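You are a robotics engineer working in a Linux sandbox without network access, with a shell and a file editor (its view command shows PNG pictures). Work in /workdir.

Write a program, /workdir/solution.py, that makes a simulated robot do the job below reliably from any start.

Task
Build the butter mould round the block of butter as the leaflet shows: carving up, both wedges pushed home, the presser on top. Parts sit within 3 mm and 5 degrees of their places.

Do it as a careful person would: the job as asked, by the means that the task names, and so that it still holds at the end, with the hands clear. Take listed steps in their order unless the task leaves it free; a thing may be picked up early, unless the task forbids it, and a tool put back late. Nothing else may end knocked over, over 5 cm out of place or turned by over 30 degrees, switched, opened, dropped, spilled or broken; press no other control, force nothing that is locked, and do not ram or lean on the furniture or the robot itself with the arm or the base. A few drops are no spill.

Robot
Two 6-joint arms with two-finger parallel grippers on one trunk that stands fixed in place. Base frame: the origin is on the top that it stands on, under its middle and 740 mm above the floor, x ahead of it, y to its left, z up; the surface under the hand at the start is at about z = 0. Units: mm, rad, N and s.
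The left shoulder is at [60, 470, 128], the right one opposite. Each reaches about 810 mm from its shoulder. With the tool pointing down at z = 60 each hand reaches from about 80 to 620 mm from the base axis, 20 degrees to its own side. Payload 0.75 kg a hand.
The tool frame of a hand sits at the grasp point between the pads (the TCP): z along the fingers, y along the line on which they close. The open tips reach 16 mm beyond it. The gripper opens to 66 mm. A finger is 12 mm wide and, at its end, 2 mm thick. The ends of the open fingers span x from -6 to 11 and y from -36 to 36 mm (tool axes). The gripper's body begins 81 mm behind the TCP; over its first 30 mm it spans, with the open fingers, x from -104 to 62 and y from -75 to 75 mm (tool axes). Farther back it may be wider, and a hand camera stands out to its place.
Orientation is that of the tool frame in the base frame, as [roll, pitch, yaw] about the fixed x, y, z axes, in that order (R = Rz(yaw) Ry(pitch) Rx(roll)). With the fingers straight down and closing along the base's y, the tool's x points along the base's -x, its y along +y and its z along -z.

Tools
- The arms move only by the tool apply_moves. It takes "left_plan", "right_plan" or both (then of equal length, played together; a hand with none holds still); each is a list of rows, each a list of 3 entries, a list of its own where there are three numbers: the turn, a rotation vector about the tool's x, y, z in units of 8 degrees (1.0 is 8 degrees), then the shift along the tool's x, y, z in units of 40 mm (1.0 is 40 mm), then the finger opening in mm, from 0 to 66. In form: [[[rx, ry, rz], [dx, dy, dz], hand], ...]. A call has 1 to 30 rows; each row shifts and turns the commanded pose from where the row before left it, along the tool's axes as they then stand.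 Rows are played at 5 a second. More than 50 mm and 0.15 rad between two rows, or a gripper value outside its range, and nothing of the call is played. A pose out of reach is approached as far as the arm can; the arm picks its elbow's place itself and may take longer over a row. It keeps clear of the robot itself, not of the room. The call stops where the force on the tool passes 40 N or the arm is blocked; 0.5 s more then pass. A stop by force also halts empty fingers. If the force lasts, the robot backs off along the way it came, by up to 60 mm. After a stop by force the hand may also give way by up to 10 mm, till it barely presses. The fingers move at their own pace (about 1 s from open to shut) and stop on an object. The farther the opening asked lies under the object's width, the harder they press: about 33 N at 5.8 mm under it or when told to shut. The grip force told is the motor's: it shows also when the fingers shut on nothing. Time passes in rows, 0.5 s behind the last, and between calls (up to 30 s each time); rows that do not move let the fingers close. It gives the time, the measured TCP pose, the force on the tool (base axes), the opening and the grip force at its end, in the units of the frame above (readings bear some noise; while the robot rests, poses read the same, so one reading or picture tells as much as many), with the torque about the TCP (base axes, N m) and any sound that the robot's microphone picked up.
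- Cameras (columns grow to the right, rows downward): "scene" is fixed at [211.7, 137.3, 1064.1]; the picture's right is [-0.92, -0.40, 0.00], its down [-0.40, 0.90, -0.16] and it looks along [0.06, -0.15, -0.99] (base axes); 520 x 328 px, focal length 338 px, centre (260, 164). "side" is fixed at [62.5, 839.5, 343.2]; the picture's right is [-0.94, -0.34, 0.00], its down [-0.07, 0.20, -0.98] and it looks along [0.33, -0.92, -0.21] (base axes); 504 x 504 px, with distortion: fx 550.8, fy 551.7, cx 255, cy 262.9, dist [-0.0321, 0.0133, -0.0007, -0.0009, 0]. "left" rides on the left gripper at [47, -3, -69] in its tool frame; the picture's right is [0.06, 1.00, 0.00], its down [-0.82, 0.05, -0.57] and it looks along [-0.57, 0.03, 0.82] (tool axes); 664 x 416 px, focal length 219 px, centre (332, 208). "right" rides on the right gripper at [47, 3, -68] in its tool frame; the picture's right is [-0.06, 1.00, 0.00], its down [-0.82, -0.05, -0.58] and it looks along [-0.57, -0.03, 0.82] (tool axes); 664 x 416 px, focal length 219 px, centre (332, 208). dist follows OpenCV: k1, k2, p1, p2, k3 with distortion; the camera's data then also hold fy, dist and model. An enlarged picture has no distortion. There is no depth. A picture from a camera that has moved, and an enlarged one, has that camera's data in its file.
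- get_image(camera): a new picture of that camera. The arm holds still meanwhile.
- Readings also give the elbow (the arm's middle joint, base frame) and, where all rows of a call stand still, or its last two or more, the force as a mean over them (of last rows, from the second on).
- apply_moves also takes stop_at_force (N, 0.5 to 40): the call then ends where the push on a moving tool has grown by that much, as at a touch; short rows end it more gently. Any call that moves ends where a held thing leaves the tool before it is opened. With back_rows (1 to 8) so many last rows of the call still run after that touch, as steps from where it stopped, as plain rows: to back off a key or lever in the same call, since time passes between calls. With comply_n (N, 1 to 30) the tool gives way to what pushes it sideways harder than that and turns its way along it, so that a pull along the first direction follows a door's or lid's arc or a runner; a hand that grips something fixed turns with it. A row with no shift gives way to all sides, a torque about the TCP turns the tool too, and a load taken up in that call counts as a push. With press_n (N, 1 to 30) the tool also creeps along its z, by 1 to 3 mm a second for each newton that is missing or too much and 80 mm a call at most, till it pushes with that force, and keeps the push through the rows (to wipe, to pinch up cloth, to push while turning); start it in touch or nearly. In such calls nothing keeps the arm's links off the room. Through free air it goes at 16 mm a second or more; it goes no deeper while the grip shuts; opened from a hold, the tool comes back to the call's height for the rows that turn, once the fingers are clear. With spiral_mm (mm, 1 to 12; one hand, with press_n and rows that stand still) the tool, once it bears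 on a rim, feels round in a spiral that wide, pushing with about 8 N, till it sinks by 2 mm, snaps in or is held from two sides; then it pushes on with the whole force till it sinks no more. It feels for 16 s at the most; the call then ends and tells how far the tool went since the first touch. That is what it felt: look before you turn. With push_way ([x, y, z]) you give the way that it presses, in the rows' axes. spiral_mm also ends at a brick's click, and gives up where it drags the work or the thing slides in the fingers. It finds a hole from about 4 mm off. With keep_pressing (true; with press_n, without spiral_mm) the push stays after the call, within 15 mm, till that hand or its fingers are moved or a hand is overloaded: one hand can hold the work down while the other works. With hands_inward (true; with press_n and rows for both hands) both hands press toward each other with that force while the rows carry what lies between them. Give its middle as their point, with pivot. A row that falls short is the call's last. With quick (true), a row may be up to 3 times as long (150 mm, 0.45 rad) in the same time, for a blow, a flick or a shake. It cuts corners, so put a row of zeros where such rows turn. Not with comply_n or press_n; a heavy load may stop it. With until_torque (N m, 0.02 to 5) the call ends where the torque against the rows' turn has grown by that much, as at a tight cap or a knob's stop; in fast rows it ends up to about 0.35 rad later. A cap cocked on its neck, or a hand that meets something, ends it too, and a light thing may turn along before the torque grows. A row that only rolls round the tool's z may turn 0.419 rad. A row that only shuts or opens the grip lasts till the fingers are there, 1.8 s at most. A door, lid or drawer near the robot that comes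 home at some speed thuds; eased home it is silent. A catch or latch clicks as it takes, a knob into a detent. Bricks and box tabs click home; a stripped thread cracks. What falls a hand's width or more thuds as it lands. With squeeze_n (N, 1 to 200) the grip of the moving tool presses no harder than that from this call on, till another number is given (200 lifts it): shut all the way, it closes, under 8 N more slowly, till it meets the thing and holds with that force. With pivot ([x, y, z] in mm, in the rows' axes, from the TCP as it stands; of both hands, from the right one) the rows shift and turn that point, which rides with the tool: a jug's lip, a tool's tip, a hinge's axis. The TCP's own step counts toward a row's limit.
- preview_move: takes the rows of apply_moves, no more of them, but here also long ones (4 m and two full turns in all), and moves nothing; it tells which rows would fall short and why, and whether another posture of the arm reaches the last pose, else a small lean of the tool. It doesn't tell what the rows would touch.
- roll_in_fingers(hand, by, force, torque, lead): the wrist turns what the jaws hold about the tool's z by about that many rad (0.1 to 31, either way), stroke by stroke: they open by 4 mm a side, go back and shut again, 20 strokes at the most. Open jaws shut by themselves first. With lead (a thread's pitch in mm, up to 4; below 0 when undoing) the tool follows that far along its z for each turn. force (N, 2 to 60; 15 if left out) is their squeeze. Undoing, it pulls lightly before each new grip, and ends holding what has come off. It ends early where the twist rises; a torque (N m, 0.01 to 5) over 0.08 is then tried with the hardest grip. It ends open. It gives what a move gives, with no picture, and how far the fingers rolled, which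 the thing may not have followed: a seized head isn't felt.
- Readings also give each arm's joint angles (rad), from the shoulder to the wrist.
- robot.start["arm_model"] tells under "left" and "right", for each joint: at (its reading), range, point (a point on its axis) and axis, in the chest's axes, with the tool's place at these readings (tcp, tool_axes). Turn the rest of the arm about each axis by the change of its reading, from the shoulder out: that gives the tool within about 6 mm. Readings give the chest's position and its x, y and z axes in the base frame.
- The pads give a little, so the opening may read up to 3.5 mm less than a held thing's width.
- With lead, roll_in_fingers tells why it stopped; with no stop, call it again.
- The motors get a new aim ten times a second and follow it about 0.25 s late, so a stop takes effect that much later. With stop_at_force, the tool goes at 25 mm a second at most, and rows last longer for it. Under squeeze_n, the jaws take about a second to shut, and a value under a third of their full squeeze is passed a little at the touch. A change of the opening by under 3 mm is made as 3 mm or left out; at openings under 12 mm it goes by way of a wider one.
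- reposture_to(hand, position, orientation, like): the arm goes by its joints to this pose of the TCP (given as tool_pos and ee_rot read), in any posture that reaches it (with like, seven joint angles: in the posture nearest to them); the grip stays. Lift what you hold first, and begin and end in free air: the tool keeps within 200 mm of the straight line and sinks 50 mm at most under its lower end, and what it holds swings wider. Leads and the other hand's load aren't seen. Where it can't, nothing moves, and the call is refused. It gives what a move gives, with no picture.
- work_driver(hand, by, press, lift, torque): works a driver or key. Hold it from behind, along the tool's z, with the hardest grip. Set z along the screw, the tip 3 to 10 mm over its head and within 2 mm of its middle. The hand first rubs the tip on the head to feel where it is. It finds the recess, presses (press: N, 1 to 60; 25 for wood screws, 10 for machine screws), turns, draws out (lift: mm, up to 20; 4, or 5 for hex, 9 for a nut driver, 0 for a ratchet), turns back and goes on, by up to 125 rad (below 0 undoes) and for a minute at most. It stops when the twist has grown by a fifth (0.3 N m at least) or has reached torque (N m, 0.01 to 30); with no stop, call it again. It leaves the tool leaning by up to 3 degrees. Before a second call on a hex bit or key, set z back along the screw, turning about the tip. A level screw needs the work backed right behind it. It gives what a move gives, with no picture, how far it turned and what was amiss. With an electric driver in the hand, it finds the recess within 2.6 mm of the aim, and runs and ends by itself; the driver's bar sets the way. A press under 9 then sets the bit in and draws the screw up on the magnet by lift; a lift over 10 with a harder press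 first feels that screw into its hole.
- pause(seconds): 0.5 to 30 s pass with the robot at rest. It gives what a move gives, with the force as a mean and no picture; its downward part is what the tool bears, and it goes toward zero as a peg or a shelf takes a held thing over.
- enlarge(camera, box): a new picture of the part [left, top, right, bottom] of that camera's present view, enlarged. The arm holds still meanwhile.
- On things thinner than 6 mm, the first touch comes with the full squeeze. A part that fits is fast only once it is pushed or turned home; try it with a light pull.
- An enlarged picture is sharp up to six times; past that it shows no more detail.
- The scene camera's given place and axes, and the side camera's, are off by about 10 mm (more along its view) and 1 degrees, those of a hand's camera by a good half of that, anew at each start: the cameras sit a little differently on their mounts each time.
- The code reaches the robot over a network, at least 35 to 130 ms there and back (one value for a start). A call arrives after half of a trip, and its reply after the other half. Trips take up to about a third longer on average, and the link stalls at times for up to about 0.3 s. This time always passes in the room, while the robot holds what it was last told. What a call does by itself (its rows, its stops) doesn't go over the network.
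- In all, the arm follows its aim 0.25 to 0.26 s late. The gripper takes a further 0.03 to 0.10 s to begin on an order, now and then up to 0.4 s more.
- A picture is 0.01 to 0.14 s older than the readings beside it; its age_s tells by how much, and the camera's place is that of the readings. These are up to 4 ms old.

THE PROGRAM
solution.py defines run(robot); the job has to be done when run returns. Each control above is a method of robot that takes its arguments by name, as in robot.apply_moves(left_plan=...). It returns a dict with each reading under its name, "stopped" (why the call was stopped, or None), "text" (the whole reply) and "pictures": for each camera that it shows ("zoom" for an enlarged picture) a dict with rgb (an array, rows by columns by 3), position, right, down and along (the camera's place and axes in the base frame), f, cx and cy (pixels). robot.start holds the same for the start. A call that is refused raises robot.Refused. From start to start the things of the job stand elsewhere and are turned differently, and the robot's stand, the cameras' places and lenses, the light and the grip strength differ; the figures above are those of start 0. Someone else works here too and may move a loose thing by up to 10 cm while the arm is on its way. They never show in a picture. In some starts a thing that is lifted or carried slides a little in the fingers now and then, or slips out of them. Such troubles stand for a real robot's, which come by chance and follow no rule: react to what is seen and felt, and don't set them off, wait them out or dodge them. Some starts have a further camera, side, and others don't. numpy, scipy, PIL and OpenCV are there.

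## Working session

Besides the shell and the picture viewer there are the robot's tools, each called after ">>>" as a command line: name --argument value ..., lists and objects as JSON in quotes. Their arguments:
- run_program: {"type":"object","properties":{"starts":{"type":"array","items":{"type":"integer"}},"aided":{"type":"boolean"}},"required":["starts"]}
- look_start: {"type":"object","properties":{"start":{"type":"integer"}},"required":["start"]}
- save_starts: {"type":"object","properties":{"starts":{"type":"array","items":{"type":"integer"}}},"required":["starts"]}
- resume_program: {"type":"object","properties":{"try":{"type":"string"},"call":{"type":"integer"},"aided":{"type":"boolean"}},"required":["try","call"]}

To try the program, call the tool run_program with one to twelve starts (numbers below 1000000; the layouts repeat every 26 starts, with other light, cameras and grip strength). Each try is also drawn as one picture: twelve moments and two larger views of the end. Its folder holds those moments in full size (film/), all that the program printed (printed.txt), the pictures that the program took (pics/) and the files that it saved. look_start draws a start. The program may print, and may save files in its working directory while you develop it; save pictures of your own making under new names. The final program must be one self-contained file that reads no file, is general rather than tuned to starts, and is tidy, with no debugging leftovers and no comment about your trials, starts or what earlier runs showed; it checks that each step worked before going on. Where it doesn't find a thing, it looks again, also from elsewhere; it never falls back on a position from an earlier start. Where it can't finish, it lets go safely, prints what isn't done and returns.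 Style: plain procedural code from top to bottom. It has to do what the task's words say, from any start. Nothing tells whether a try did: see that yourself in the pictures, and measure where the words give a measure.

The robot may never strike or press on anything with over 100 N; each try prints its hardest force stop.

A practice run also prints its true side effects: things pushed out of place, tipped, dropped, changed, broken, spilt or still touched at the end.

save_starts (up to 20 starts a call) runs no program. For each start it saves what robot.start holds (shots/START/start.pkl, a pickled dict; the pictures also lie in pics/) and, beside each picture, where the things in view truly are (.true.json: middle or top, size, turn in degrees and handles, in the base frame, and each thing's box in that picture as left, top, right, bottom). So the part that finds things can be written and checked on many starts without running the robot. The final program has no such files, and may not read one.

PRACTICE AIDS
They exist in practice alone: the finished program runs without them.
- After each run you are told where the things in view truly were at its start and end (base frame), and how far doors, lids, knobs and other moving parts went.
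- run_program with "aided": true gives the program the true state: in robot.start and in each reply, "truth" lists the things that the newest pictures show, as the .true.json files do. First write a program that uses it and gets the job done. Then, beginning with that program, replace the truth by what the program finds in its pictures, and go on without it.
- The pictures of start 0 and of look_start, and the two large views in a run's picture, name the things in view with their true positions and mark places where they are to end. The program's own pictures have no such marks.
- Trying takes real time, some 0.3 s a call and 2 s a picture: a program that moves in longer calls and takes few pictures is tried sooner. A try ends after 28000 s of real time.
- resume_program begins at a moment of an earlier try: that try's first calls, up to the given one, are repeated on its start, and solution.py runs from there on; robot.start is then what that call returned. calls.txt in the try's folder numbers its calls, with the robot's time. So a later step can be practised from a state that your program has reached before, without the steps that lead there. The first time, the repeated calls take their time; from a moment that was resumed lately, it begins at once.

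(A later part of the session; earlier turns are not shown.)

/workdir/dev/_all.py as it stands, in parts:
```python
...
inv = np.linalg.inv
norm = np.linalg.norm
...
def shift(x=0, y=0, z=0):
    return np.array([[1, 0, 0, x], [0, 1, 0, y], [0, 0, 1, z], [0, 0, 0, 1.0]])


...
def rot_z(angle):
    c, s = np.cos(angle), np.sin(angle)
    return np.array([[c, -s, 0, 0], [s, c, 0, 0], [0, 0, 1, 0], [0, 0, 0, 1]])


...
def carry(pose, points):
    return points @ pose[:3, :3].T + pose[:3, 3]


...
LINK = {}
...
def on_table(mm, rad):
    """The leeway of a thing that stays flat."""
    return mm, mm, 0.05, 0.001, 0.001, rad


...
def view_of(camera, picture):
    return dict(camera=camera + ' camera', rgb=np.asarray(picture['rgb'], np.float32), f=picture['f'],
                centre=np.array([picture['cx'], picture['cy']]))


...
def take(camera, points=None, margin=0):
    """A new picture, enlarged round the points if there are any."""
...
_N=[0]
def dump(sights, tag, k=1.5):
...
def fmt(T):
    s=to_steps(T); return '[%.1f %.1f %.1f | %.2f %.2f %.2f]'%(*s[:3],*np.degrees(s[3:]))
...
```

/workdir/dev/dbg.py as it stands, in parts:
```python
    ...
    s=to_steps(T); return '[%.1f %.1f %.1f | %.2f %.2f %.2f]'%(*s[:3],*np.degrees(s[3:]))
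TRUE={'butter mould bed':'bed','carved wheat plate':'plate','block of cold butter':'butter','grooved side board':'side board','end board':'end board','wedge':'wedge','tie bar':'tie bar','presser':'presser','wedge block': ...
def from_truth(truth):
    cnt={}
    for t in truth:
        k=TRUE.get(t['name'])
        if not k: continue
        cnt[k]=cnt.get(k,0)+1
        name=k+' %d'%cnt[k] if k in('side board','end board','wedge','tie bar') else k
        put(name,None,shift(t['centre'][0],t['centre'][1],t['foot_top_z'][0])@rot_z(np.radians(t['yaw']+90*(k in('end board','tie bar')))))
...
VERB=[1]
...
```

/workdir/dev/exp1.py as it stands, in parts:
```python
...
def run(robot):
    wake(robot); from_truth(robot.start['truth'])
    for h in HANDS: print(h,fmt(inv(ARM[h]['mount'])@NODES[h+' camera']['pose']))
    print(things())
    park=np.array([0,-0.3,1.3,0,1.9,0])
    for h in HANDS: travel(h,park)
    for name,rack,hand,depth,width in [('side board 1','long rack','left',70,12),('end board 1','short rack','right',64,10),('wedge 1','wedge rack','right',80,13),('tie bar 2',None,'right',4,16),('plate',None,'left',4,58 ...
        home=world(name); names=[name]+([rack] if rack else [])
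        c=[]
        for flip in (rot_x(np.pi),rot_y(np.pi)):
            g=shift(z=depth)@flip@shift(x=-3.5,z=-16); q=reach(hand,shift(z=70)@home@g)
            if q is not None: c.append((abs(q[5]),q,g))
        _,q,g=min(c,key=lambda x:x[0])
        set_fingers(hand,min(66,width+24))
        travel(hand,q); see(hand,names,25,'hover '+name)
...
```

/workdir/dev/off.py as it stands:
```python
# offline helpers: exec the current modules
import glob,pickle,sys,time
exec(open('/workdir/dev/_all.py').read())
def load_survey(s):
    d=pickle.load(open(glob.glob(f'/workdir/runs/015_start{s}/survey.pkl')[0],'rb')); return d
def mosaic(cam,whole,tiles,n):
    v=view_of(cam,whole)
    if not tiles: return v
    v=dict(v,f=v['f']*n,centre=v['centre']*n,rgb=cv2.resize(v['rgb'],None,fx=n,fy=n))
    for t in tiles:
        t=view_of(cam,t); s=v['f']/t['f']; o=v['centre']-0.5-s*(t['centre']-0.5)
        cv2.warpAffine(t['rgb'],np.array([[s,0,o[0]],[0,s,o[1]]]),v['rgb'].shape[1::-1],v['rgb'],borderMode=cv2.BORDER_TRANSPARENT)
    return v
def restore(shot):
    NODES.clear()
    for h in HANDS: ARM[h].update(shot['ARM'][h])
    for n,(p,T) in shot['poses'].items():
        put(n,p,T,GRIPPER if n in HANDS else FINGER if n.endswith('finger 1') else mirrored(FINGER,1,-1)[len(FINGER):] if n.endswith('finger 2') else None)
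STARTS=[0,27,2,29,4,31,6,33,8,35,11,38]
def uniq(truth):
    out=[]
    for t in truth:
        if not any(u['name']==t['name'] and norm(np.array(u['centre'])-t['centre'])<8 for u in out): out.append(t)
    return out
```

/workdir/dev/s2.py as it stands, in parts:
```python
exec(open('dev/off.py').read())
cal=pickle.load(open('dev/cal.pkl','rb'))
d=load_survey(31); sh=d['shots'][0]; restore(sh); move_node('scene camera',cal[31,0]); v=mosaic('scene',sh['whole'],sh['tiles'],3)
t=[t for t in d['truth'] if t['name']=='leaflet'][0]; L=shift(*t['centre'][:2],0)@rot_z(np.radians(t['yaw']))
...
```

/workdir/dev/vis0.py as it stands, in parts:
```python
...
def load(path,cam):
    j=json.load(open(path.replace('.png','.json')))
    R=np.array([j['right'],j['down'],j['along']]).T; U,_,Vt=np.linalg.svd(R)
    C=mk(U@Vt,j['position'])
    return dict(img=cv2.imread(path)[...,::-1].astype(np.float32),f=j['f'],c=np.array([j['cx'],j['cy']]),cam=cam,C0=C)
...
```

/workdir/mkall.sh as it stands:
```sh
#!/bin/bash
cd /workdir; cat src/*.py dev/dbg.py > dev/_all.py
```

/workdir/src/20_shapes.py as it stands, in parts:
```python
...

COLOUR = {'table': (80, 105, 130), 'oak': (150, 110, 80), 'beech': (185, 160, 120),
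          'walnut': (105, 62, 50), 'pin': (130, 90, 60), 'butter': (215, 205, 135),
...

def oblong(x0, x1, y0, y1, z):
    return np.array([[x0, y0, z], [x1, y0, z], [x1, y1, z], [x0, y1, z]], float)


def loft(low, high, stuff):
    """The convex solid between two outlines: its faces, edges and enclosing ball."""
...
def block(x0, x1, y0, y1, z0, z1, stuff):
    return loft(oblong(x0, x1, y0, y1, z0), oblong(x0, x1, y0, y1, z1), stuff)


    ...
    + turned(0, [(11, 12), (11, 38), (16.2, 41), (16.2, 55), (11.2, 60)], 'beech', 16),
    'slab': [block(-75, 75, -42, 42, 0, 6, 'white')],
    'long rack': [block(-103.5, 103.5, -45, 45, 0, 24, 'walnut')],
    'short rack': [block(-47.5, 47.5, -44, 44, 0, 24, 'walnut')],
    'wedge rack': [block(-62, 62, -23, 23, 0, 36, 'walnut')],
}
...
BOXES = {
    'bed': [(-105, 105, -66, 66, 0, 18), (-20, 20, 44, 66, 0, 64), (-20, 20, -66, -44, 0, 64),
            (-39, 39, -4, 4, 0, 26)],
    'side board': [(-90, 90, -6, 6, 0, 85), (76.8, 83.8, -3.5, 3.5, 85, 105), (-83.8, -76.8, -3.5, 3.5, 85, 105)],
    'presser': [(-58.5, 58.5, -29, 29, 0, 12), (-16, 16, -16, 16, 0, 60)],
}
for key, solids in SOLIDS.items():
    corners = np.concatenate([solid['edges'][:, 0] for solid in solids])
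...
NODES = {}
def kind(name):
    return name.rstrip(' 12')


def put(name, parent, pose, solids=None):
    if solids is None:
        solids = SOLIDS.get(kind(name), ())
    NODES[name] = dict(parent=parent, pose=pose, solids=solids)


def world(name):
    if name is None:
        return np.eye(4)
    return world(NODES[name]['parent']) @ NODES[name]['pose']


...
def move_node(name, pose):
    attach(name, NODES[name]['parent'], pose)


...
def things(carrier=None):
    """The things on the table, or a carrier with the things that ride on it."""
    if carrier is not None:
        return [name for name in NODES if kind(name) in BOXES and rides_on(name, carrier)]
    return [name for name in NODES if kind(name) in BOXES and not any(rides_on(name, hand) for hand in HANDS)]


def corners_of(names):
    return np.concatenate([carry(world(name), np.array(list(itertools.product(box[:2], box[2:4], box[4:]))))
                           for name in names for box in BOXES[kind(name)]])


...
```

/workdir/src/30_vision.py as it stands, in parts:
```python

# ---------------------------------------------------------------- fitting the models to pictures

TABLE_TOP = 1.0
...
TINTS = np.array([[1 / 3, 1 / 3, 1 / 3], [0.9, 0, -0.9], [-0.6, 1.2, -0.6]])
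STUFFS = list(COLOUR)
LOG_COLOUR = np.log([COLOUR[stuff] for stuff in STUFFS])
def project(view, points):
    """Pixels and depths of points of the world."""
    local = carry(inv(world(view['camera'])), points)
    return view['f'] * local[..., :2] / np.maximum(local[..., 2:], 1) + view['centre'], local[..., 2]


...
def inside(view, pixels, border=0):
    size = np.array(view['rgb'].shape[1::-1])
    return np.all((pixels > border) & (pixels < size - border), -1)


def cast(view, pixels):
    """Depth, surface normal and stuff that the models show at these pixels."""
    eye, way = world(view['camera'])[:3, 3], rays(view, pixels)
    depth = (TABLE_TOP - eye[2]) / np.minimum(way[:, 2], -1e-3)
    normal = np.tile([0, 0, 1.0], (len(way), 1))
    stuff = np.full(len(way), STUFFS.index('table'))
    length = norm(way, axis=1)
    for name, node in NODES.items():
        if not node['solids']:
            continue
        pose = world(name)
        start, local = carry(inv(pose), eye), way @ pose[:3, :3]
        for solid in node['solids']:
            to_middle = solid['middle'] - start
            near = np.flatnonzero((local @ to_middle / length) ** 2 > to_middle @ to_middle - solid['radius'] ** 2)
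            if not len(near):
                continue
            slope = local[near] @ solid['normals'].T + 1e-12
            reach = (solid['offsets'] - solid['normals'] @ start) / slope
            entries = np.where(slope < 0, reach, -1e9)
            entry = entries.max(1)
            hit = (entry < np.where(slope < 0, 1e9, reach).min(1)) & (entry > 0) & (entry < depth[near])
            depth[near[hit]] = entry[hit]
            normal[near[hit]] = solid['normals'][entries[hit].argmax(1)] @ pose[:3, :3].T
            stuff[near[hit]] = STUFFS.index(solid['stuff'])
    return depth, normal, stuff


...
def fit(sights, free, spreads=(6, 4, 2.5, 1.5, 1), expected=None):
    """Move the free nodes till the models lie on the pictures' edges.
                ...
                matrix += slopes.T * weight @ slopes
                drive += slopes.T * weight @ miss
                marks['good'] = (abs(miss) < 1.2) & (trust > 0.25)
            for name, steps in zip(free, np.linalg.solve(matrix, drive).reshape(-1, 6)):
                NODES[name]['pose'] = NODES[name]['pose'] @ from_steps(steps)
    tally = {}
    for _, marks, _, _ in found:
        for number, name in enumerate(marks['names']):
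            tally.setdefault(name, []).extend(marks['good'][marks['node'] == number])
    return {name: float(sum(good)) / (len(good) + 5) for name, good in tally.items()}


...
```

```bash
cd /workdir; python3 - <<'E'
import re
p='src/20_shapes.py'; s=open(p).read()
a=s.index("COLOUR = {"); b=s.index("def oblong")
s=s[:a]+'''COLOUR = {'table': (110, 128, 148), 'oak': (145, 112, 84), 'beech': (190, 164, 130), 'walnut': (88, 63, 52),
          'pin': (130, 100, 72), 'butter': (240, 223, 164), 'paper': (198, 184, 168), 'white': (214, 208, 203),
          'black': (45, 45, 45), 'hole': (33, 22, 18)}


'''+s[b:]
s=s.replace("""    'slab': [block(-75, 75, -42, 42, 0, 6, 'white')],\n""","""    'leaflet': [loft(oblong(-209, 209, -94, 96, 0), oblong(-209, 209, 56, 58, 265), 'paper')],\n""")
s=s.replace("""(-16, 16, -16, 16, 0, 60)],\n}""","""(-16, 16, -16, 16, 0, 60)],\n    'leaflet': [(-210, 210, 21 * step - 96, 96, 0, 38 * step + 38) for step in range(7)],\n}""")
open(p,'w').write(s)

p='src/30_vision.py'; s=open(p).read()
s=s.replace('''def cast(view, pixels):
    """Depth, surface normal and stuff that the models show at these pixels."""''','''def cast(view, pixels, names=NODES):
    """Depth, surface normal and stuff that the models show at these pixels."""''')
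s=s.replace('''    for name, node in NODES.items():
        if not node['solids']:
            continue
        pose = world(name)
        start, local = carry(inv(pose), eye), way @ pose[:3, :3]
        for solid in node['solids']:''','''    for name in names:
        pose = world(name)
        start, local = carry(inv(pose), eye), way @ pose[:3, :3]
        for solid in NODES[name]['solids']:''')
open(p,'w').write(s)
E
cat > src/60_survey.py <<'E'


# ---------------------------------------------------------------- finding the things on the table

CELL = 4
SPOTS = np.stack(np.meshgrid(np.arange(-40, 860, CELL), np.arange(-780, 780, CELL), [TABLE_TOP],
                             indexing='ij'), -1)[:, :, 0]
# How far the tints of a stuff may stray in light and shade.
STRAY = np.array([0.33, 0.085, 0.035])
NOWHERE = shift(z=-2000)
STOCK = {
    'leaflet': {}, 'bed': {},
    'long rack': {'side board 1': shift(y=-26, z=8), 'side board 2': shift(y=26, z=8)},
    'short rack': {'end board 1': shift(y=-26, z=8), 'end board 2': shift(y=26, z=8)},
    'wedge rack': {'wedge 1': shift(x=-31, z=8), 'wedge 2': shift(x=31, z=8)},
    'butter': {}, 'plate': {}, 'presser': {}, 'tie bar 1': {}, 'tie bar 2': {},
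}


def panorama(camera, count):
    """A camera's whole view, made of count x count enlarged pictures."""
    whole = take(camera)
    size = np.array(whole['rgb'].shape[1::-1])
    view = dict(whole, f=whole['f'] * count, centre=whole['centre'] * count,
                rgb=cv2.resize(whole['rgb'], None, fx=count, fy=count))
    for corner in np.array(list(itertools.product(range(count), repeat=2))):
        box = np.r_[np.floor(size * corner / count), np.ceil(size * (corner + 1) / count)].astype(int).tolist()
        tile = view_of(camera, LINK['robot'].enlarge(camera=camera, box=box)['pictures']['zoom'])
        scale = view['f'] / tile['f']
        warp = np.c_[scale * np.eye(2), view['centre'] - 0.5 - scale * (tile['centre'] - 0.5)]
        cv2.warpAffine(tile['rgb'], warp, view['rgb'].shape[1::-1], view['rgb'], borderMode=cv2.BORDER_TRANSPARENT)
    return view


def tints_at(view, points):
    pixels = (project(view, points)[0] - 0.5).astype(np.float32)
    return np.log(cv2.remap(cv2.GaussianBlur(view['rgb'], (0, 0), 1), pixels, None, cv2.INTER_LINEAR) + 6) @ TINTS.T


def stuff_map(view):
    """For each spot of the table and each stuff: from -1 (not that) to 1 (that), 0 where nothing can be told."""
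    pixels, depth = project(view, SPOTS)
    seen, tints = inside(view, pixels) & (depth > 50), tints_at(view, SPOTS)
    table = np.median(tints[seen & (tints[..., 1] < np.percentile(tints[seen, 1], 30))], 0)
    usual = (LOG_COLOUR - LOG_COLOUR[0]) @ TINTS.T + table
    likeness = np.exp(-0.5 * np.sum(((tints[:, :, None] - usual) / STRAY) ** 2, -1))
    likeness[..., STUFFS.index('pin')] = 0
    likeness[..., STUFFS.index('walnut')] += likeness[..., STUFFS.index('hole')]
    likeness[..., STUFFS.index('hole')] = 0
    likeness[..., 0] += likeness[..., STUFFS.index('white')] + 0.002
    share = np.sqrt(likeness / likeness.max(-1, keepdims=True))
    return (2 * share - 1) * (seen * (1 - share[..., STUFFS.index('black')]))[..., None]


def footprint(view, name):
    """The spots that a thing covers as this camera sees it, with their stuffs, and the spots just round them."""
    names, eye = things(name), world(view['camera'])[:3, 3]
    corners = corners_of(names)
    shadow = eye + (corners - eye) * np.minimum(eye[2] / np.maximum(eye[2] - corners[:, 2:], 1), 4)
    cells = (shadow - SPOTS[0, 0])[:, :2] / CELL
    low, high = (cells.min(0) - 4).astype(int), (cells.max(0) + 5).astype(int)
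    cells = np.mgrid[low[0]:high[0], low[1]:high[1]].reshape(2, -1).T
    stuff = cast(view, project(view, SPOTS[0, 0] + CELL * np.c_[cells, 0 * cells[:, 0]])[0], names)[2]
    away = cv2.distanceTransform((stuff == 0).reshape(high - low).astype(np.uint8), cv2.DIST_L2, 3).ravel()
    return cells[stuff > 0], stuff[stuff > 0], cells[(away > 1.2) & (away < 3.5)]


def map_values(odds, cells, stuff):
    return odds[np.clip(cells[..., 0], 0, odds.shape[0] - 1), np.clip(cells[..., 1], 0, odds.shape[1] - 1), stuff]


def slide(view, odds, name, pose, extent):
    """Shift a thing from this pose to where its colours match best. Returns the match and the new pose."""
    move_node(name, pose)
    cells, stuff, round_it = footprint(view, name)
    if not len(cells):
        return -1, pose
    step = 1 + len(cells) // 300
    shifts = np.mgrid[-extent:extent + 1, -extent:extent + 1].reshape(2, -1, 1).transpose(1, 2, 0)
    match = (map_values(odds, cells[::step] + shifts, stuff[::step]).mean(1)
             + map_values(odds, round_it[::1 + len(round_it) // 200] + shifts, 0).mean(1)) / 2
    return match.max(), shift(*CELL * shifts[match.argmax(), 0]) @ pose


def likely_poses(view, odds, name):
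    """The poses on the table at which a thing's colours match, best first, each with its match."""
    solids, box = [solid for each in things(name) for solid in NODES[each]['solids']], BOXES[kind(name)][0]
    size = np.sqrt((box[1] - box[0]) * (box[3] - box[2])) / CELL
    heat = odds[..., list({STUFFS.index(solid['stuff']) for solid in solids})].max(-1)
    heat = cv2.GaussianBlur(np.maximum(heat, 0), (0, 0), size / 3)
    peaks = np.argwhere((heat == cv2.dilate(heat, np.ones((int(size), int(size))))) & (heat > 0.2))
    eye, height = world(view['camera'])[:3, 3], max(box[5] for box in BOXES[kind(name)]) / 2
    found = []
    for peak in sorted(peaks.tolist(), key=lambda cell: -heat[tuple(cell)])[:7]:
        spot = SPOTS[tuple(peak)] + (eye - SPOTS[tuple(peak)]) * height / eye[2]
        turns = np.radians(range(0, 360 if name == 'leaflet' else 180, 15))
        poses = [shift(*spot[:2]) @ rot_z(turn) for turn in turns]
        extent = int(min(size / 2, 18)) + 2
        for turn in (0.13, 0.06, 0.03, 0.015):
            match, pose = max((slide(view, odds, name, pose, extent) for pose in poses), key=lambda pair: pair[0])
            poses, extent = [pose @ rot_z(sign * turn) for sign in (-1, 0, 1)], 4
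        found.append((match, pose))
    return sorted(found, key=lambda pair: -pair[0])


def carving(view, name):
    """How strongly both ends of the top of a plate are patterned."""
    spots = np.stack(np.meshgrid(np.arange(22, 46), np.arange(-16, 17), [15]), -1)[:, :, 0]
    return min(tints_at(view, carry(world(name), spots * (sign, 1, 1)))[..., 0].std() for sign in (-1, 1))
E
./mkall.sh; cat > dev/s3.py <<'E'
exec(open('dev/off.py').read())
VERB[0]=0
cal=pickle.load(open('dev/cal.pkl','rb'))
K=int(sys.argv[1])
for s in STARTS:
    d=load_survey(s); truth=uniq(d['truth']); sh=d['shots'][K]
    restore(sh); from_truth(truth); TR={n:world(n) for n in things()}
    lt=[t for t in truth if t['name']=='leaflet']
    if lt: TR['leaflet']=shift(*lt[0]['centre'][:2],0)@rot_z(np.radians(lt[0]['yaw']))
    restore(sh); cam=sh['cam']; move_node('scene camera' if cam=='scene' else cam,cal[s,K])
    v=mosaic(cam,sh['whole'],sh['tiles'],3 if cam=='scene' else 2)
    for n,ch in STOCK.items():
        put(n,None,NOWHERE)
        for c,T in ch.items(): put(c,n,T)
    t0=time.time(); odds=stuff_map(v); out=[]
    for n in STOCK:
        f=likely_poses(v,odds,n); txt=[]; pick=None
        for m,T in f[:3]:
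            dd=min([norm(T[:2,3]-U[:2,3]) for k,U in TR.items() if kind(k)==kind(n)]+[999])
            if m>0.15: txt.append('%.2f%s'%(m,'*%d'%dd if dd<30 else ''))
            if n in('plate','presser') and m>0.4: move_node(n,T); txt[-1]+='c%.2f'%carving(v,n)
            if dd<30 and pick is None: pick=T
        out.append(n.replace(' ','')[:6]+' '+'/'.join(txt))
        if pick is None and n=='leaflet': pick=f[0][1]
        move_node(n,NOWHERE if pick is None else pick)
        if pick is not None:
            c=footprint(v,n)[0]; c=c[np.all((c>=0)&(c<odds.shape[:2]),1)]; odds[c[:,0],c[:,1]]=0
    print(s,'%.0fs'%(time.time()-t0),' | '.join(out))
E
sed -i "s/,'butter slab':'slab'//" dev/dbg.py; ./mkall.sh; python3 dev/s3.py 0
```

```text
0 8s leafle 0.76 | bed 0.90*3/0.32/0.18 | longra 0.75*0/0.41/0.29 | shortr 0.89*0/0.38/0.22 | wedger 0.92*2/0.30/0.26 | butter 0.89*2/0.82/0.80 | plate 0.95c0.02/0.82*1c0.18/0.33 | presse 0.95*1c0.02/0.33/0.24 | tiebar 0.90*1/0.84*3 | tiebar 0.84*3
27 6s leafle 0.80*4/0.70/0.57 | bed 0.93*1/0.47/0.19 | longra 0.83*1/0.40/0.29 | shortr 0.87*2/0.41/0.29 | wedger 0.96*2/0.30/0.30 | butter 0.84*0 | plate 0.92c0.03/0.83*0c0.18 | presse 0.93*1c0.03 | tiebar 0.87*1/0.84*1 | tiebar 0.84*1
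2 8s leafle 0.69*7/0.56/0.36 | bed 0.83*1/0.45/0.17 | longra 0.57*1/0.29/0.25 | shortr 0.70*2/0.42/0.39 | wedger 0.91*5/0.33/0.30 | butter 0.81/0.78*1/0.62 | plate 0.87c0.03/0.73*3c0.22/0.45c0.01 | presse 0.88*1c0.03/0.44c0.01/0.42c0.01 | tiebar 0.85*1/0.76*2 | tiebar 0.76*2
29 9s leafle 0.57/0.48 | bed 0.89*2/0.52/0.21 | longra 0.63*1/0.32/0.27 | shortr 0.75*1/0.42/0.39 | wedger 0.90*0/0.33/0.30 | butter 0.87*3/0.79/0.70 | plate 0.89c0.03/0.74*2c0.22/0.19 | presse 0.90*2c0.03/0.19/0.19 | tiebar 0.89*2/0.88*1 | tiebar 0.88*1
4 9s leafle 0.80/0.69/0.38 | bed 0.91*2/0.21/0.17 | longra 0.84*1/0.36/0.27 | shortr 0.89*1/0.36/0.33 | wedger 0.94*0/0.31/0.30 | butter 0.86*2 | plate 0.94c0.03/0.80*1c0.17/0.25 | presse 0.93*2c0.03/0.26/0.24 | tiebar 0.85*1/0.84*1 | tiebar 0.84*1
31 10s leafle 0.56/0.54/0.52 | bed 0.90*1/0.36/0.18 | longra 0.56*2/0.38/0.25 | shortr 0.73*0/0.47/0.39 | wedger 0.85*5/0.33/0.30 | butter 0.69/0.66/0.65 | plate 0.88c0.04/0.75*1c0.20/0.20 | presse 0.88*1c0.04/0.19/0.18 | tiebar 0.92*0/0.84*3 | tiebar 0.84*3
6 7s leafle 0.83/0.71*11/0.67 | bed 0.91*1/0.25 | longra 0.75*1/0.41/0.29 | shortr 0.82*2/0.41/0.23 | wedger 0.92*1/0.32/0.31 | butter 0.83*4/0.68/0.57 | plate 0.94c0.03/0.81*2c0.17 | presse 0.93*1c0.03/0.30 | tiebar 0.85*1/0.84*0 | tiebar 0.84*0
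33 5s leafle 0.89/0.72*4 | bed 0.90*0/0.23/0.15 | longra 0.80*1/0.37/0.31 | shortr 0.82*2/0.37/0.34 | wedger 0.90*2/0.31/0.26 | butter 0.87*2/0.74 | plate 0.90c0.05/0.82*3c0.16 | presse 0.90*0c0.05 | tiebar 0.87*2/0.75*3 | tiebar 0.75*3
8 8s leafle 0.75/0.68/0.64 | bed 0.90*2/0.46 | longra 0.69*2/0.37/0.23 | shortr 0.79*2/0.40/0.21 | wedger 0.92*1/0.32/0.28 | butter 0.81*3/0.79/0.75 | plate 0.95c0.02/0.78*3c0.18/0.28 | presse 0.95*2c0.03/0.28/0.23 | tiebar 0.87*3/0.87*1 | tiebar 0.87*1
35 9s leafle 0.72/0.70/0.64 | bed 0.91*2/0.31/0.19 | longra 0.63*1/0.28/0.27 | shortr 0.77/0.39/0.36 | wedger 0.95*3/0.31/0.28 | butter 0.94/0.91/0.84*0 | plate 0.91c0.04/0.79*1c0.20/0.30 | presse 0.93*1c0.03/0.28/0.27 | tiebar 0.90*1/0.90*1/0.53 | tiebar 0.90*1/0.53/0.53
11 6s leafle 0.62*9/0.36 | bed 0.94*0/0.33/0.16 | longra 0.78*1/0.33/0.30 | shortr 0.81*1/0.37/0.29 | wedger 0.96*1/0.28 | butter 0.88/0.84*2/0.76 | plate 0.95c0.03/0.79*1c0.21/0.19 | presse 0.95*2c0.03/0.19/0.18 | tiebar 0.86*0/0.85*1 | tiebar 0.85*1
38 5s leafle 0.67*1/0.56 | bed 0.92*1/0.24 | longra 0.79*1/0.38/0.26 | shortr 0.89*1/0.49/0.39 | wedger 0.93*1/0.27/0.25 | butter 0.88*1 | plate 0.90c0.04/0.86*1c0.16 | presse 0.91*1c0.04 | tiebar 0.84*1/0.82*1 | tiebar 0.82*1
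```

```bash
cd /workdir; python3 - <<'E'
p='src/60_survey.py'; s=open(p).read()
a=s.index("def stuff_map"); b=s.index("def footprint")
s=s[:a]+'''def stuff_map(view):
    """For each spot and each stuff: from -1 (not that) to 1 (that), 0 where nothing can be told.

    Also returns which spots belong to the table.
    """
    pixels, depth = project(view, SPOTS)
    seen, tints = inside(view, pixels) & (depth > 50), tints_at(view, SPOTS)
    table = np.median(tints[seen & (tints[..., 1] < np.percentile(tints[seen, 1], 30))], 0)
    usual = (LOG_COLOUR - LOG_COLOUR[0]) @ TINTS.T + table
    likeness = np.exp(-0.25 * np.sum(((tints[:, :, None] - usual) / STRAY) ** 2, -1))
    bare = cv2.erode((seen & (likeness[..., 0] > 0.5)).astype(np.uint8), np.ones((9, 9)))
    top = cv2.fillConvexPoly(0 * bare, cv2.convexHull(cv2.findNonZero(bare)), 1) if bare.any() else bare
    for stuff, counts_as in (('pin', 'oak'), ('hole', 'walnut'), ('white', 'table')):
        likeness[..., STUFFS.index(counts_as)] += likeness[..., STUFFS.index(stuff)] * (stuff != 'pin')
        likeness[..., STUFFS.index(stuff)] = 0
    share = likeness / np.maximum(likeness.max(-1, keepdims=True), 0.1)
    return (2 * share - 1) * (seen * (1 - share[..., STUFFS.index('black')]))[..., None], top > 0


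'''+s[b:]
s=s.replace("def likely_poses(view, odds, name):","def likely_poses(view, odds, top, name):")
s=s.replace("""    heat = cv2.GaussianBlur(np.maximum(heat, 0), (0, 0), size / 3)\n""","""    heat = cv2.GaussianBlur(np.maximum(heat, 0), (0, 0), size / 3) * top\n""")
s+='''

def search(view, wanted):
    """Look for these things in a picture of the table. Returns the ones that it does not show well."""
    odds, top = stuff_map(view)
    former = {name: world(name) for name in wanted}
    for name in wanted:
        move_node(name, NOWHERE)
    missing = []
    for name in wanted:
        unexplained = cast(view, project(view, SPOTS.reshape(-1, 3))[0])[2].reshape(top.shape) == 0
        best = (0, NOWHERE)
        for match, pose in likely_poses(view, odds * unexplained[..., None], top, name)[:3]:
            move_node(name, pose)
            if match < 0.45 or name in ('plate', 'presser') and (carving(view, name) > 0.1) != (name == 'plate'):
                continue
            free = {name: (6, 6, 3, 0.08, 0.05, 0.1) if name == 'butter' else on_table(6, 0.1)}
            share = fit([(view, things(name))], free, (8, 6, 4, 2.5, 1.5))['all']
            DEBUG.append((name, round(match, 2), round(share, 2), world(name)))
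            if share > 0.35 and match + share > best[0]:
                best = (match + share, world(name))
        move_node(name, best[1])
        if not best[0]:
            missing.append(name)
    for name in missing:
        move_node(name, former[name])
    return missing
DEBUG=[]
'''
open(p,'w').write(s)
p='src/30_vision.py'; s=open(p).read()
s=s.replace("""            tally.setdefault(name, []).extend(marks['good'][marks['node'] == number])
""","""            tally.setdefault(name, []).extend(marks['good'][marks['node'] == number])
        tally.setdefault('all', []).extend(marks['good'])
""")
open(p,'w').write(s)
E
./mkall.sh; cat > dev/s4.py <<'E'
exec(open('dev/off.py').read())
VERB[0]=0
cal=pickle.load(open('dev/cal.pkl','rb'))
K=int(sys.argv[1])
for s in STARTS:
    d=load_survey(s); truth=uniq(d['truth']); sh=d['shots'][K]
    restore(sh); from_truth(truth); TR={n:world(n) for n in things()}
    lt=[t for t in truth if t['name']=='leaflet']
    if lt: TR['leaflet']=shift(*lt[0]['centre'][:2],0)@rot_z(np.radians(lt[0]['yaw']))
    restore(sh); cam=sh['cam']
    if (s,K) in cal: move_node('scene camera' if cam=='scene' else cam,cal[s,K])
    v=mosaic(cam,sh['whole'],sh['tiles'],3 if cam=='scene' else 2)
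    for n,ch in STOCK.items():
        put(n,None,NOWHERE)
        for c,T in ch.items(): put(c,n,T)
    t0=time.time(); DEBUG.clear(); miss=search(v,list(STOCK)); out=[]
    for n,m,sh_,T in DEBUG:
        dd=min([norm(T[:2,3]-U[:2,3]) for k,U in TR.items() if kind(k)==kind(n)]+[999])
        out.append('%s%s %.2f %.2f %d'%(n.replace(' ','')[:6],'*' if np.allclose(T,world(n)) else '',m,sh_,dd))
    print(s,'%.0fs'%(time.time()-t0),' | '.join(out),'MISSING',miss)
E
python3 dev/s4.py 0 > /tmp/o0 2>&1 & python3 dev/s4.py 4 > /tmp/o4 2>&1; wait; cat /tmp/o0 /tmp/o4
```

```text
0 10s leafle 0.67 0.08 999 | bed* 0.90 0.87 0 | longra* 0.73 0.66 0 | shortr* 0.88 0.84 0 | wedger* 0.91 0.75 0 | butter* 0.90 0.88 0 | plate* 0.82 0.89 0 | presse* 0.95 0.74 0 | tiebar* 0.90 0.84 0 | tiebar 0.83 0.74 0 | tiebar* 0.83 0.74 0 MISSING ['leaflet']
27 8s leafle* 0.80 0.88 9 | bed* 0.92 0.90 0 | bed 0.45 0.38 73 | longra* 0.82 0.82 0 | shortr* 0.86 0.83 0 | wedger* 0.95 0.51 0 | butter* 0.84 0.86 2 | plate* 0.83 0.88 0 | presse* 0.93 0.62 0 | tiebar* 0.86 0.75 0 | tiebar 0.83 0.76 0 | tiebar 0.83 0.76 0 | tiebar* 0.83 0.76 0 | tiebar 0.83 0.76 0 MISSING []
2 6s leafle* 0.59 0.80 13 | bed* 0.81 0.89 0 | longra* 0.55 0.78 0 | shortr* 0.70 0.85 0 | wedger* 0.89 0.78 0 | butter* 0.80 0.89 1 | plate* 0.73 0.83 0 | presse* 0.89 0.64 0 | tiebar* 0.84 0.84 0 | tiebar 0.76 0.73 1 | tiebar* 0.76 0.73 1 MISSING []
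29 11s bed* 0.89 0.92 0 | bed 0.50 0.23 326 | longra* 0.61 0.85 0 | shortr* 0.75 0.91 0 | wedger* 0.85 0.86 0 | butter* 0.88 0.88 1 | plate* 0.74 0.86 0 | presse* 0.90 0.74 0 | tiebar* 0.89 0.92 0 | tiebar 0.88 0.70 0 | tiebar* 0.88 0.70 0 MISSING ['leaflet']
4 12s leafle 0.68 0.22 999 | leafle 0.53 0.07 999 | bed* 0.91 0.93 0 | longra* 0.83 0.68 0 | shortr* 0.89 0.83 0 | wedger* 0.93 0.57 0 | butter* 0.86 0.87 3 | plate* 0.80 0.90 0 | presse* 0.93 0.83 0 | tiebar* 0.85 0.87 0 | tiebar 0.83 0.88 0 | tiebar* 0.83 0.88 0 MISSING ['leaflet']
31 10s bed* 0.89 0.91 0 | longra* 0.55 0.82 0 | shortr* 0.71 0.79 0 | shortr 0.47 0.26 210 | wedger* 0.85 0.55 1 | plate* 0.76 0.88 0 | presse* 0.89 0.67 0 | tiebar* 0.92 0.79 0 | tiebar 0.83 0.79 0 | tiebar* 0.83 0.79 0 MISSING ['leaflet', 'butter']
6 6s leafle* 0.71 0.90 10 | bed* 0.88 0.91 0 | longra* 0.75 0.79 0 | shortr* 0.82 0.77 0 | wedger* 0.90 0.65 0 | butter* 0.84 0.86 1 | plate* 0.80 0.85 0 | presse* 0.92 0.68 0 | tiebar* 0.83 0.75 0 | tiebar 0.83 0.70 1 | tiebar* 0.83 0.70 1 MISSING []
33 9s leafle* 0.73 0.56 3 | leafle 0.50 0.09 659 | bed* 0.89 0.93 0 | longra* 0.78 0.62 0 | shortr* 0.79 0.85 0 | wedger* 0.84 0.62 0 | butter* 0.88 0.81 2 | plate* 0.82 0.88 0 | presse* 0.91 0.74 0 | tiebar 0.86 0.59 0 | tiebar* 0.74 0.85 0 | tiebar* 0.86 0.59 0 MISSING []
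8 9s leafle 0.63 0.15 15 | bed* 0.88 0.88 0 | longra* 0.68 0.79 0 | shortr* 0.79 0.82 0 | wedger* 0.89 0.74 0 | butter* 0.81 0.84 1 | plate* 0.78 0.87 0 | presse* 0.95 0.82 0 | tiebar 0.87 0.54 0 | tiebar* 0.85 0.78 0 | tiebar* 0.87 0.54 0 MISSING ['leaflet']
35 10s leafle* 0.59 0.38 97 | leafle 0.52 0.01 824 | leafle 0.51 0.04 999 | bed* 0.90 0.92 0 | longra* 0.60 0.80 0 | shortr* 0.76 0.89 999 | wedger* 0.95 0.61 0 | butter* 0.84 0.76 1 | plate* 0.79 0.86 0 | presse* 0.93 0.63 0 | tiebar 0.90 0.50 0 | tiebar* 0.89 0.84 0 | tiebar* 0.90 0.50 0 MISSING []
11 7s leafle* 0.60 0.44 10 | bed* 0.94 0.88 0 | longra* 0.79 0.75 0 | shortr* 0.81 0.89 0 | wedger* 0.95 0.58 0 | butter* 0.84 0.91 1 | plate* 0.79 0.89 0 | presse* 0.95 0.76 0 | tiebar 0.86 0.68 0 | tiebar* 0.84 0.83 0 | tiebar* 0.86 0.68 0 MISSING []
38 8s leafle* 0.67 0.47 3 | bed* 0.91 0.94 0 | longra* 0.79 0.73 0 | shortr* 0.88 0.93 0 | shortr 0.49 0.15 155 | wedger* 0.91 0.82 0 | butter* 0.88 0.71 1 | plate* 0.87 0.87 0 | presse* 0.91 0.67 0 | tiebar 0.82 0.84 0 | tiebar* 0.81 0.86 0 | tiebar* 0.82 0.84 0 MISSING []
0 13s leafle 0.71 0.08 999 | bed* 0.87 0.91 0 | longra* 0.76 0.78 0 | shortr* 0.81 0.87 0 | wedger* 0.92 0.70 0 | presse* 0.80 0.64 0 | presse 0.63 0.29 544 | presse 0.50 0.10 665 | tiebar* 0.82 0.92 0 | tiebar 0.61 0.51 17 | tiebar* 0.61 0.51 17 MISSING ['leaflet', 'butter', 'plate']
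27 13s leafle 0.87 0.13 109 | bed* 0.60 0.90 0 | shortr* 0.87 0.91 0 | wedger* 0.79 0.81 0 | presse 0.64 0.23 575 | presse 0.57 0.26 630 | presse 0.52 0.22 562 | tiebar 0.87 0.67 0 | tiebar* 0.81 0.88 0 | tiebar* 0.87 0.67 0 MISSING ['leaflet', 'long rack', 'butter', 'plate', 'presser']
2 12s bed* 0.83 0.92 0 | longra* 0.70 0.81 0 | shortr* 0.82 0.85 0 | wedger* 0.94 0.81 0 | plate* 0.63 0.87 0 | presse* 0.94 0.60 0 | tiebar* 0.71 0.87 0 | tiebar 0.52 0.42 16 | tiebar* 0.52 0.42 16 MISSING ['leaflet', 'butter']
29 17s leafle 0.59 0.12 999 | leafle 0.57 0.14 999 | bed* 0.90 0.92 0 | longra* 0.62 0.80 0 | shortr* 0.85 0.88 0 | wedger* 0.88 0.87 0 | plate* 0.72 0.84 0 | presse* 0.95 0.72 0 | tiebar* 0.85 0.87 0 | tiebar 0.75 0.60 1 | tiebar* 0.75 0.60 1 MISSING ['leaflet', 'butter']
4 14s leafle 0.77 0.09 999 | bed* 0.63 0.96 0 | longra* 0.73 0.87 0 | shortr* 0.88 0.88 0 | shortr 0.53 0.16 167 | wedger* 0.58 0.84 0 | presse* 0.90 0.74 0 | presse 0.50 0.16 464 | tiebar* 0.88 0.87 0 | tiebar 0.86 0.80 0 | tiebar* 0.86 0.80 0 MISSING ['leaflet', 'butter', 'plate']
31 13s leafle 0.61 0.30 63 | longra* 0.52 0.80 0 | shortr* 0.71 0.89 0 | wedger* 0.90 0.87 0 | presse* 0.96 0.80 0 | tiebar* 0.82 0.90 0 | tiebar 0.80 0.81 0 | tiebar* 0.80 0.81 0 MISSING ['leaflet', 'bed', 'butter', 'plate']
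6 17s leafle 0.66 0.11 102 | bed* 0.69 0.95 0 | shortr* 0.71 0.87 0 | wedger* 0.93 0.77 0 | presse* 0.94 0.82 0 | tiebar 0.86 0.57 0 | tiebar* 0.78 0.88 0 | tiebar 0.78 0.88 0 | tiebar* 0.86 0.57 0 | tiebar 0.50 0.54 697 MISSING ['leaflet', 'long rack', 'butter', 'plate']
33 11s leafle 0.49 0.11 106 | bed* 0.84 0.94 0 | shortr* 0.65 0.87 0 | wedger* 0.96 0.79 0 | tiebar* 0.89 0.91 0 | tiebar 0.78 0.89 0 | tiebar* 0.78 0.89 0 MISSING ['leaflet', 'long rack', 'butter', 'plate', 'presser']
8 11s leafle 0.74 0.07 70 | bed* 0.85 0.90 0 | longra* 0.73 0.78 0 | shortr* 0.77 0.82 0 | wedger* 0.94 0.88 0 | presse* 0.87 0.90 0 | presse 0.47 0.25 689 | tiebar* 0.86 0.83 0 MISSING ['leaflet', 'butter', 'plate', 'tie bar 2']
35 10s leafle 0.81 0.12 108 | bed* 0.86 0.92 0 | longra* 0.73 0.81 0 | shortr* 0.70 0.89 999 | wedger* 0.87 0.87 0 | presse* 0.95 0.72 0 | presse 0.55 0.28 436 | presse 0.51 0.13 725 | tiebar* 0.88 0.83 0 | tiebar 0.59 0.62 0 | tiebar* 0.59 0.62 0 MISSING ['leaflet', 'butter', 'plate']
11 10s leafle 0.64 0.11 18 | bed* 0.47 0.87 0 | longra* 0.55 0.83 0 | shortr* 0.88 0.94 0 | wedger* 0.93 0.59 0 | presse* 0.94 0.64 0 | tiebar* 0.84 0.85 0 MISSING ['leaflet', 'butter', 'plate', 'tie bar 2']
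38 11s leafle 0.64 0.19 70 | bed* 0.84 0.95 0 | longra* 0.77 0.81 0 | shortr* 0.76 0.89 0 | wedger* 0.58 0.85 0 | presse* 0.94 0.66 0 | presse 0.52 0.28 487 | tiebar* 0.67 0.93 0 | tiebar 0.45 0.44 0 | tiebar* 0.45 0.44 0 MISSING ['leaflet', 'butter', 'plate']
```

```bash
cd /workdir; cat > dev/s5.py <<'E'
exec(open('dev/off.py').read())
VERB[0]=0
cal=pickle.load(open('dev/cal.pkl','rb')); rows=[]
for s in (0,29,4,31,8,35):
    d=load_survey(s); sh=d['shots'][0]
    restore(sh); move_node('scene camera',cal[s,0]); v=mosaic('scene',sh['whole'],sh['tiles'],3)
    put('leaflet',None,NOWHERE); odds,top=stuff_map(v)
    im=cv2.remap(v['rgb'],(project(v,SPOTS)[0]-0.5).astype(np.float32),None,cv2.INTER_LINEAR)[...,::-1].astype(np.uint8).copy()
    o=np.dstack([odds[...,0],odds[...,STUFFS.index('paper')],odds[...,STUFFS.index('beech')]]); o=((o+1)*127).astype(np.uint8); o[~top]//=2
    for m,T in likely_poses(v,odds,top,'leaflet')[:2]:
        move_node('leaflet',T); c=footprint(v,'leaflet')[2]; c=c[np.all((c>=0)&(c<odds.shape[:2]),1)]; im[c[:,0],c[:,1]]=(0,0,255); print(s,m,fmt(T))
    rows.append(np.hstack([im,o]))
cv2.imwrite('m.png',np.vstack([np.hstack(rows[i:i+2]) for i in (0,2,4)]))
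E
python3 dev/s5.py
```

```text
0 0.6671511138901198 [768.0 4.5 0.0 | -0.00 -0.00 -140.83]
29 0.444068426639858 [624.2 -42.3 0.0 | 0.00 0.00 90.00]
4 0.6830605786145891 [643.7 -21.3 0.0 | -0.00 -0.00 -91.72]
4 0.5282257605308627 [323.5 645.9 0.0 | 0.00 0.00 40.89]
31 0.44939459506419155 [720.0 145.8 0.0 | 0.00 0.00 90.00]
31 0.34582092310717943 [155.6 483.5 0.0 | 0.00 0.00 13.28]
8 0.6324203181799276 [637.4 -67.8 0.0 | 0.00 0.00 90.00]
8 0.2915602000182266 [352.5 723.0 0.0 | 0.00 0.00 -60.00]
35 0.5945373271938094 [715.4 102.9 0.0 | 0.00 0.00 88.28]
35 0.5190043864980105 [332.0 -666.9 0.0 | 0.00 0.00 106.72]
```

View /workdir/m.png

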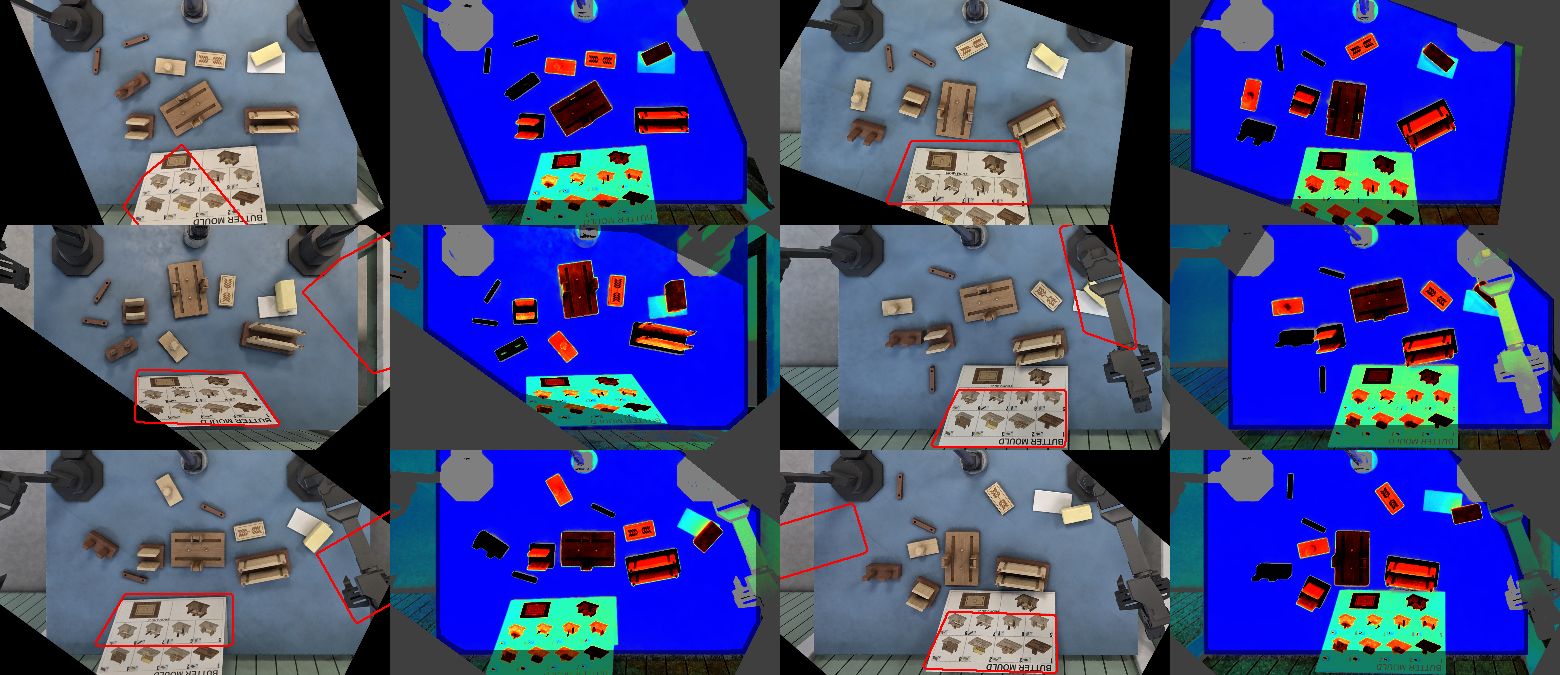

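```bash
cd /workdir; python3 - <<'E'
p='src/60_survey.py'; s=open(p).read()
a=s.index("def stuff_map"); b=s.index("def footprint")
s=s[:a]+'''def stuff_map(view):
    """For each spot and each stuff: from -1 (not that) to 1 (that), 0 where nothing can be told."""
    pixels, depth = project(view, SPOTS)
    seen, tints = inside(view, pixels) & (depth > 50), tints_at(view, SPOTS)
    table = np.median(tints[seen & (tints[..., 1] < np.percentile(tints[seen, 1], 30))], 0)
    usual = (LOG_COLOUR - LOG_COLOUR[0]) @ TINTS.T + table
    likeness = dict(zip(STUFFS, np.exp(-0.25 * np.sum(((tints - usual[:, None, None]) / STRAY) ** 2, -1))))
    bare = cv2.erode((seen & (likeness['table'] > 0.5)).astype(np.uint8), np.ones((7, 7)))
    if bare.any():
        seen &= cv2.dilate(cv2.fillConvexPoly(bare, cv2.convexHull(cv2.findNonZero(bare)), 1), np.ones((9, 9))) > 0
    likeness['walnut'] += likeness['hole']
    likeness['table'] += likeness['white'] / 2
    likeness['hole'] = likeness['pin'] = 0 * bare
    share = np.stack([likeness[stuff] for stuff in STUFFS], -1)
    share /= np.maximum(share.max(-1, keepdims=True), 0.1)
    return (2 * share - 1) * (seen * (1 - share[..., STUFFS.index('black')]))[..., None]


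'''+s[b:]
s=s.replace("def likely_poses(view, odds, top, name):","def likely_poses(view, odds, name):").replace("size / 3) * top","size / 3)")
s=s.replace("odds, top = stuff_map(view)","odds = stuff_map(view)").replace(".reshape(top.shape)",".reshape(SPOTS.shape[:2])").replace("unexplained[..., None], top, name","unexplained[..., None], name")
s=s.replace("np.radians(range(0, 360 if name == 'leaflet' else 180, 15))","np.radians(range(-120, -59, 15) if name == 'leaflet' else range(-180, 0, 15))")
s=s.replace("extent = int(min(size / 2, 18)) + 2","extent = int(size / 2) + 2")
s=s.replace("match < 0.45 or","match < (0.2 if name == 'leaflet' else 0.45) or")
open(p,'w').write(s)
E
./mkall.sh; sed -i "s/search(v,list(STOCK))/search(v,sys.argv[2:] or list(STOCK))/" dev/s4.py; python3 dev/s4.py 0 leaflet butter > /tmp/o0 2>&1 & (python3 dev/s4.py 2 leaflet butter; python3 dev/s4.py 4 leaflet) > /tmp/o4 2>&1; wait; cat /tmp/o0 /tmp/o4
```

```text
0 1s leafle* 0.51 0.92 999 | butter* 0.66 0.88 0 MISSING []
27 1s leafle* 0.80 0.88 9 | butter* 0.68 0.86 2 MISSING []
2 1s leafle* 0.48 0.48 27 | butter* 0.66 0.89 1 MISSING []
29 1s leafle* 0.37 0.90 999 | butter* 0.64 0.90 1 MISSING []
4 1s leafle* 0.53 0.52 999 | butter* 0.71 0.87 3 MISSING []
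31 2s leafle* 0.41 0.84 11 MISSING ['butter']
6 1s leafle* 0.56 0.90 10 | butter* 0.77 0.86 1 MISSING []
33 1s leafle* 0.71 0.49 3 | butter* 0.50 0.80 2 MISSING []
8 1s leafle* 0.47 0.77 13 | butter* 0.76 0.84 1 MISSING []
35 1s leafle* 0.41 0.90 10 | butter* 0.78 0.75 1 MISSING []
11 1s leafle* 0.44 0.89 12 | butter* 0.64 0.91 1 MISSING []
38 1s leafle* 0.60 0.47 3 | butter* 0.79 0.71 1 MISSING []
0 3s butter* 0.73 0.82 1 MISSING ['leaflet']
27 1s leafle* 0.21 0.85 12 MISSING ['butter']
2 2s butter* 0.78 0.91 0 MISSING ['leaflet']
29 2s butter* 0.73 0.93 0 MISSING ['leaflet']
4 3s butter* 0.70 0.90 0 MISSING ['leaflet']
31 2s leafle 0.21 0.05 139 MISSING ['leaflet', 'butter']
6 1s butter* 0.58 0.53 5 MISSING ['leaflet']
33 1s butter* 0.72 0.86 1 MISSING ['leaflet']
8 1s butter* 0.47 0.76 3 MISSING ['leaflet']
35 1s butter* 0.63 0.83 1 MISSING ['leaflet']
11 1s  MISSING ['leaflet', 'butter']
38 1s  MISSING ['leaflet', 'butter']
0 1s  MISSING ['leaflet']
27 1s leafle* 0.21 0.69 9 MISSING []
2 1s  MISSING ['leaflet']
29 1s  MISSING ['leaflet']
4 1s  MISSING ['leaflet']
31 1s  MISSING ['leaflet']
6 1s  MISSING ['leaflet']
33 1s  MISSING ['leaflet']
8 1s  MISSING ['leaflet']
35 1s  MISSING ['leaflet']
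11 1s leafle* 0.21 0.59 29 MISSING []
38 1s  MISSING ['leaflet']
```

```bash
cd /workdir; cat > dev/s5.py <<'E'
exec(open('dev/off.py').read())
VERB[0]=0
cal=pickle.load(open('dev/cal.pkl','rb')); rows=[]
for s in (27,2,33,38,6,11):
    d=load_survey(s); sh=d['shots'][0]
    restore(sh); move_node('scene camera',cal[s,0]); v=mosaic('scene',sh['whole'],sh['tiles'],3)
    put('leaflet',None,NOWHERE); search(v,['leaflet'])
    t=[t for t in d['truth'] if t['name']=='leaflet'][0]; L=shift(*t['centre'][:2],0)@rot_z(np.radians(t['yaw']))
    print(s,fmt(inv(L)@world('leaflet')))
    dump([(v,['leaflet'])],'x',1); f='d%03d_x.jpg'%(_N[0]-1); im=cv2.imread(f); import os; os.remove(f)
    p=project(v,corners_of(['leaflet']))[0]; c=np.clip(p.mean(0),300,np.array(im.shape[1::-1])-300).astype(int)
    rows.append(cv2.resize(im[c[1]-300:c[1]+300,c[0]-300:c[0]+300],(450,450),interpolation=cv2.INTER_AREA))
cv2.imwrite('m.png',np.vstack([np.hstack(rows[i:i+3]) for i in (0,3)]))
E
python3 dev/s5.py
```

```text
27 [1.0 -9.4 0.0 | -0.00 0.00 0.08]
2 [-6.6 -26.8 0.0 | -0.00 -0.00 -0.09]
33 [-2.8 -1.5 0.0 | -0.01 0.01 -0.20]
38 [2.9 -2.5 0.0 | -0.01 -0.01 -0.30]
6 [0.4 -10.8 -0.0 | -0.00 -0.01 0.01]
11 [0.4 -12.1 0.0 | -0.00 0.00 0.10]
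```

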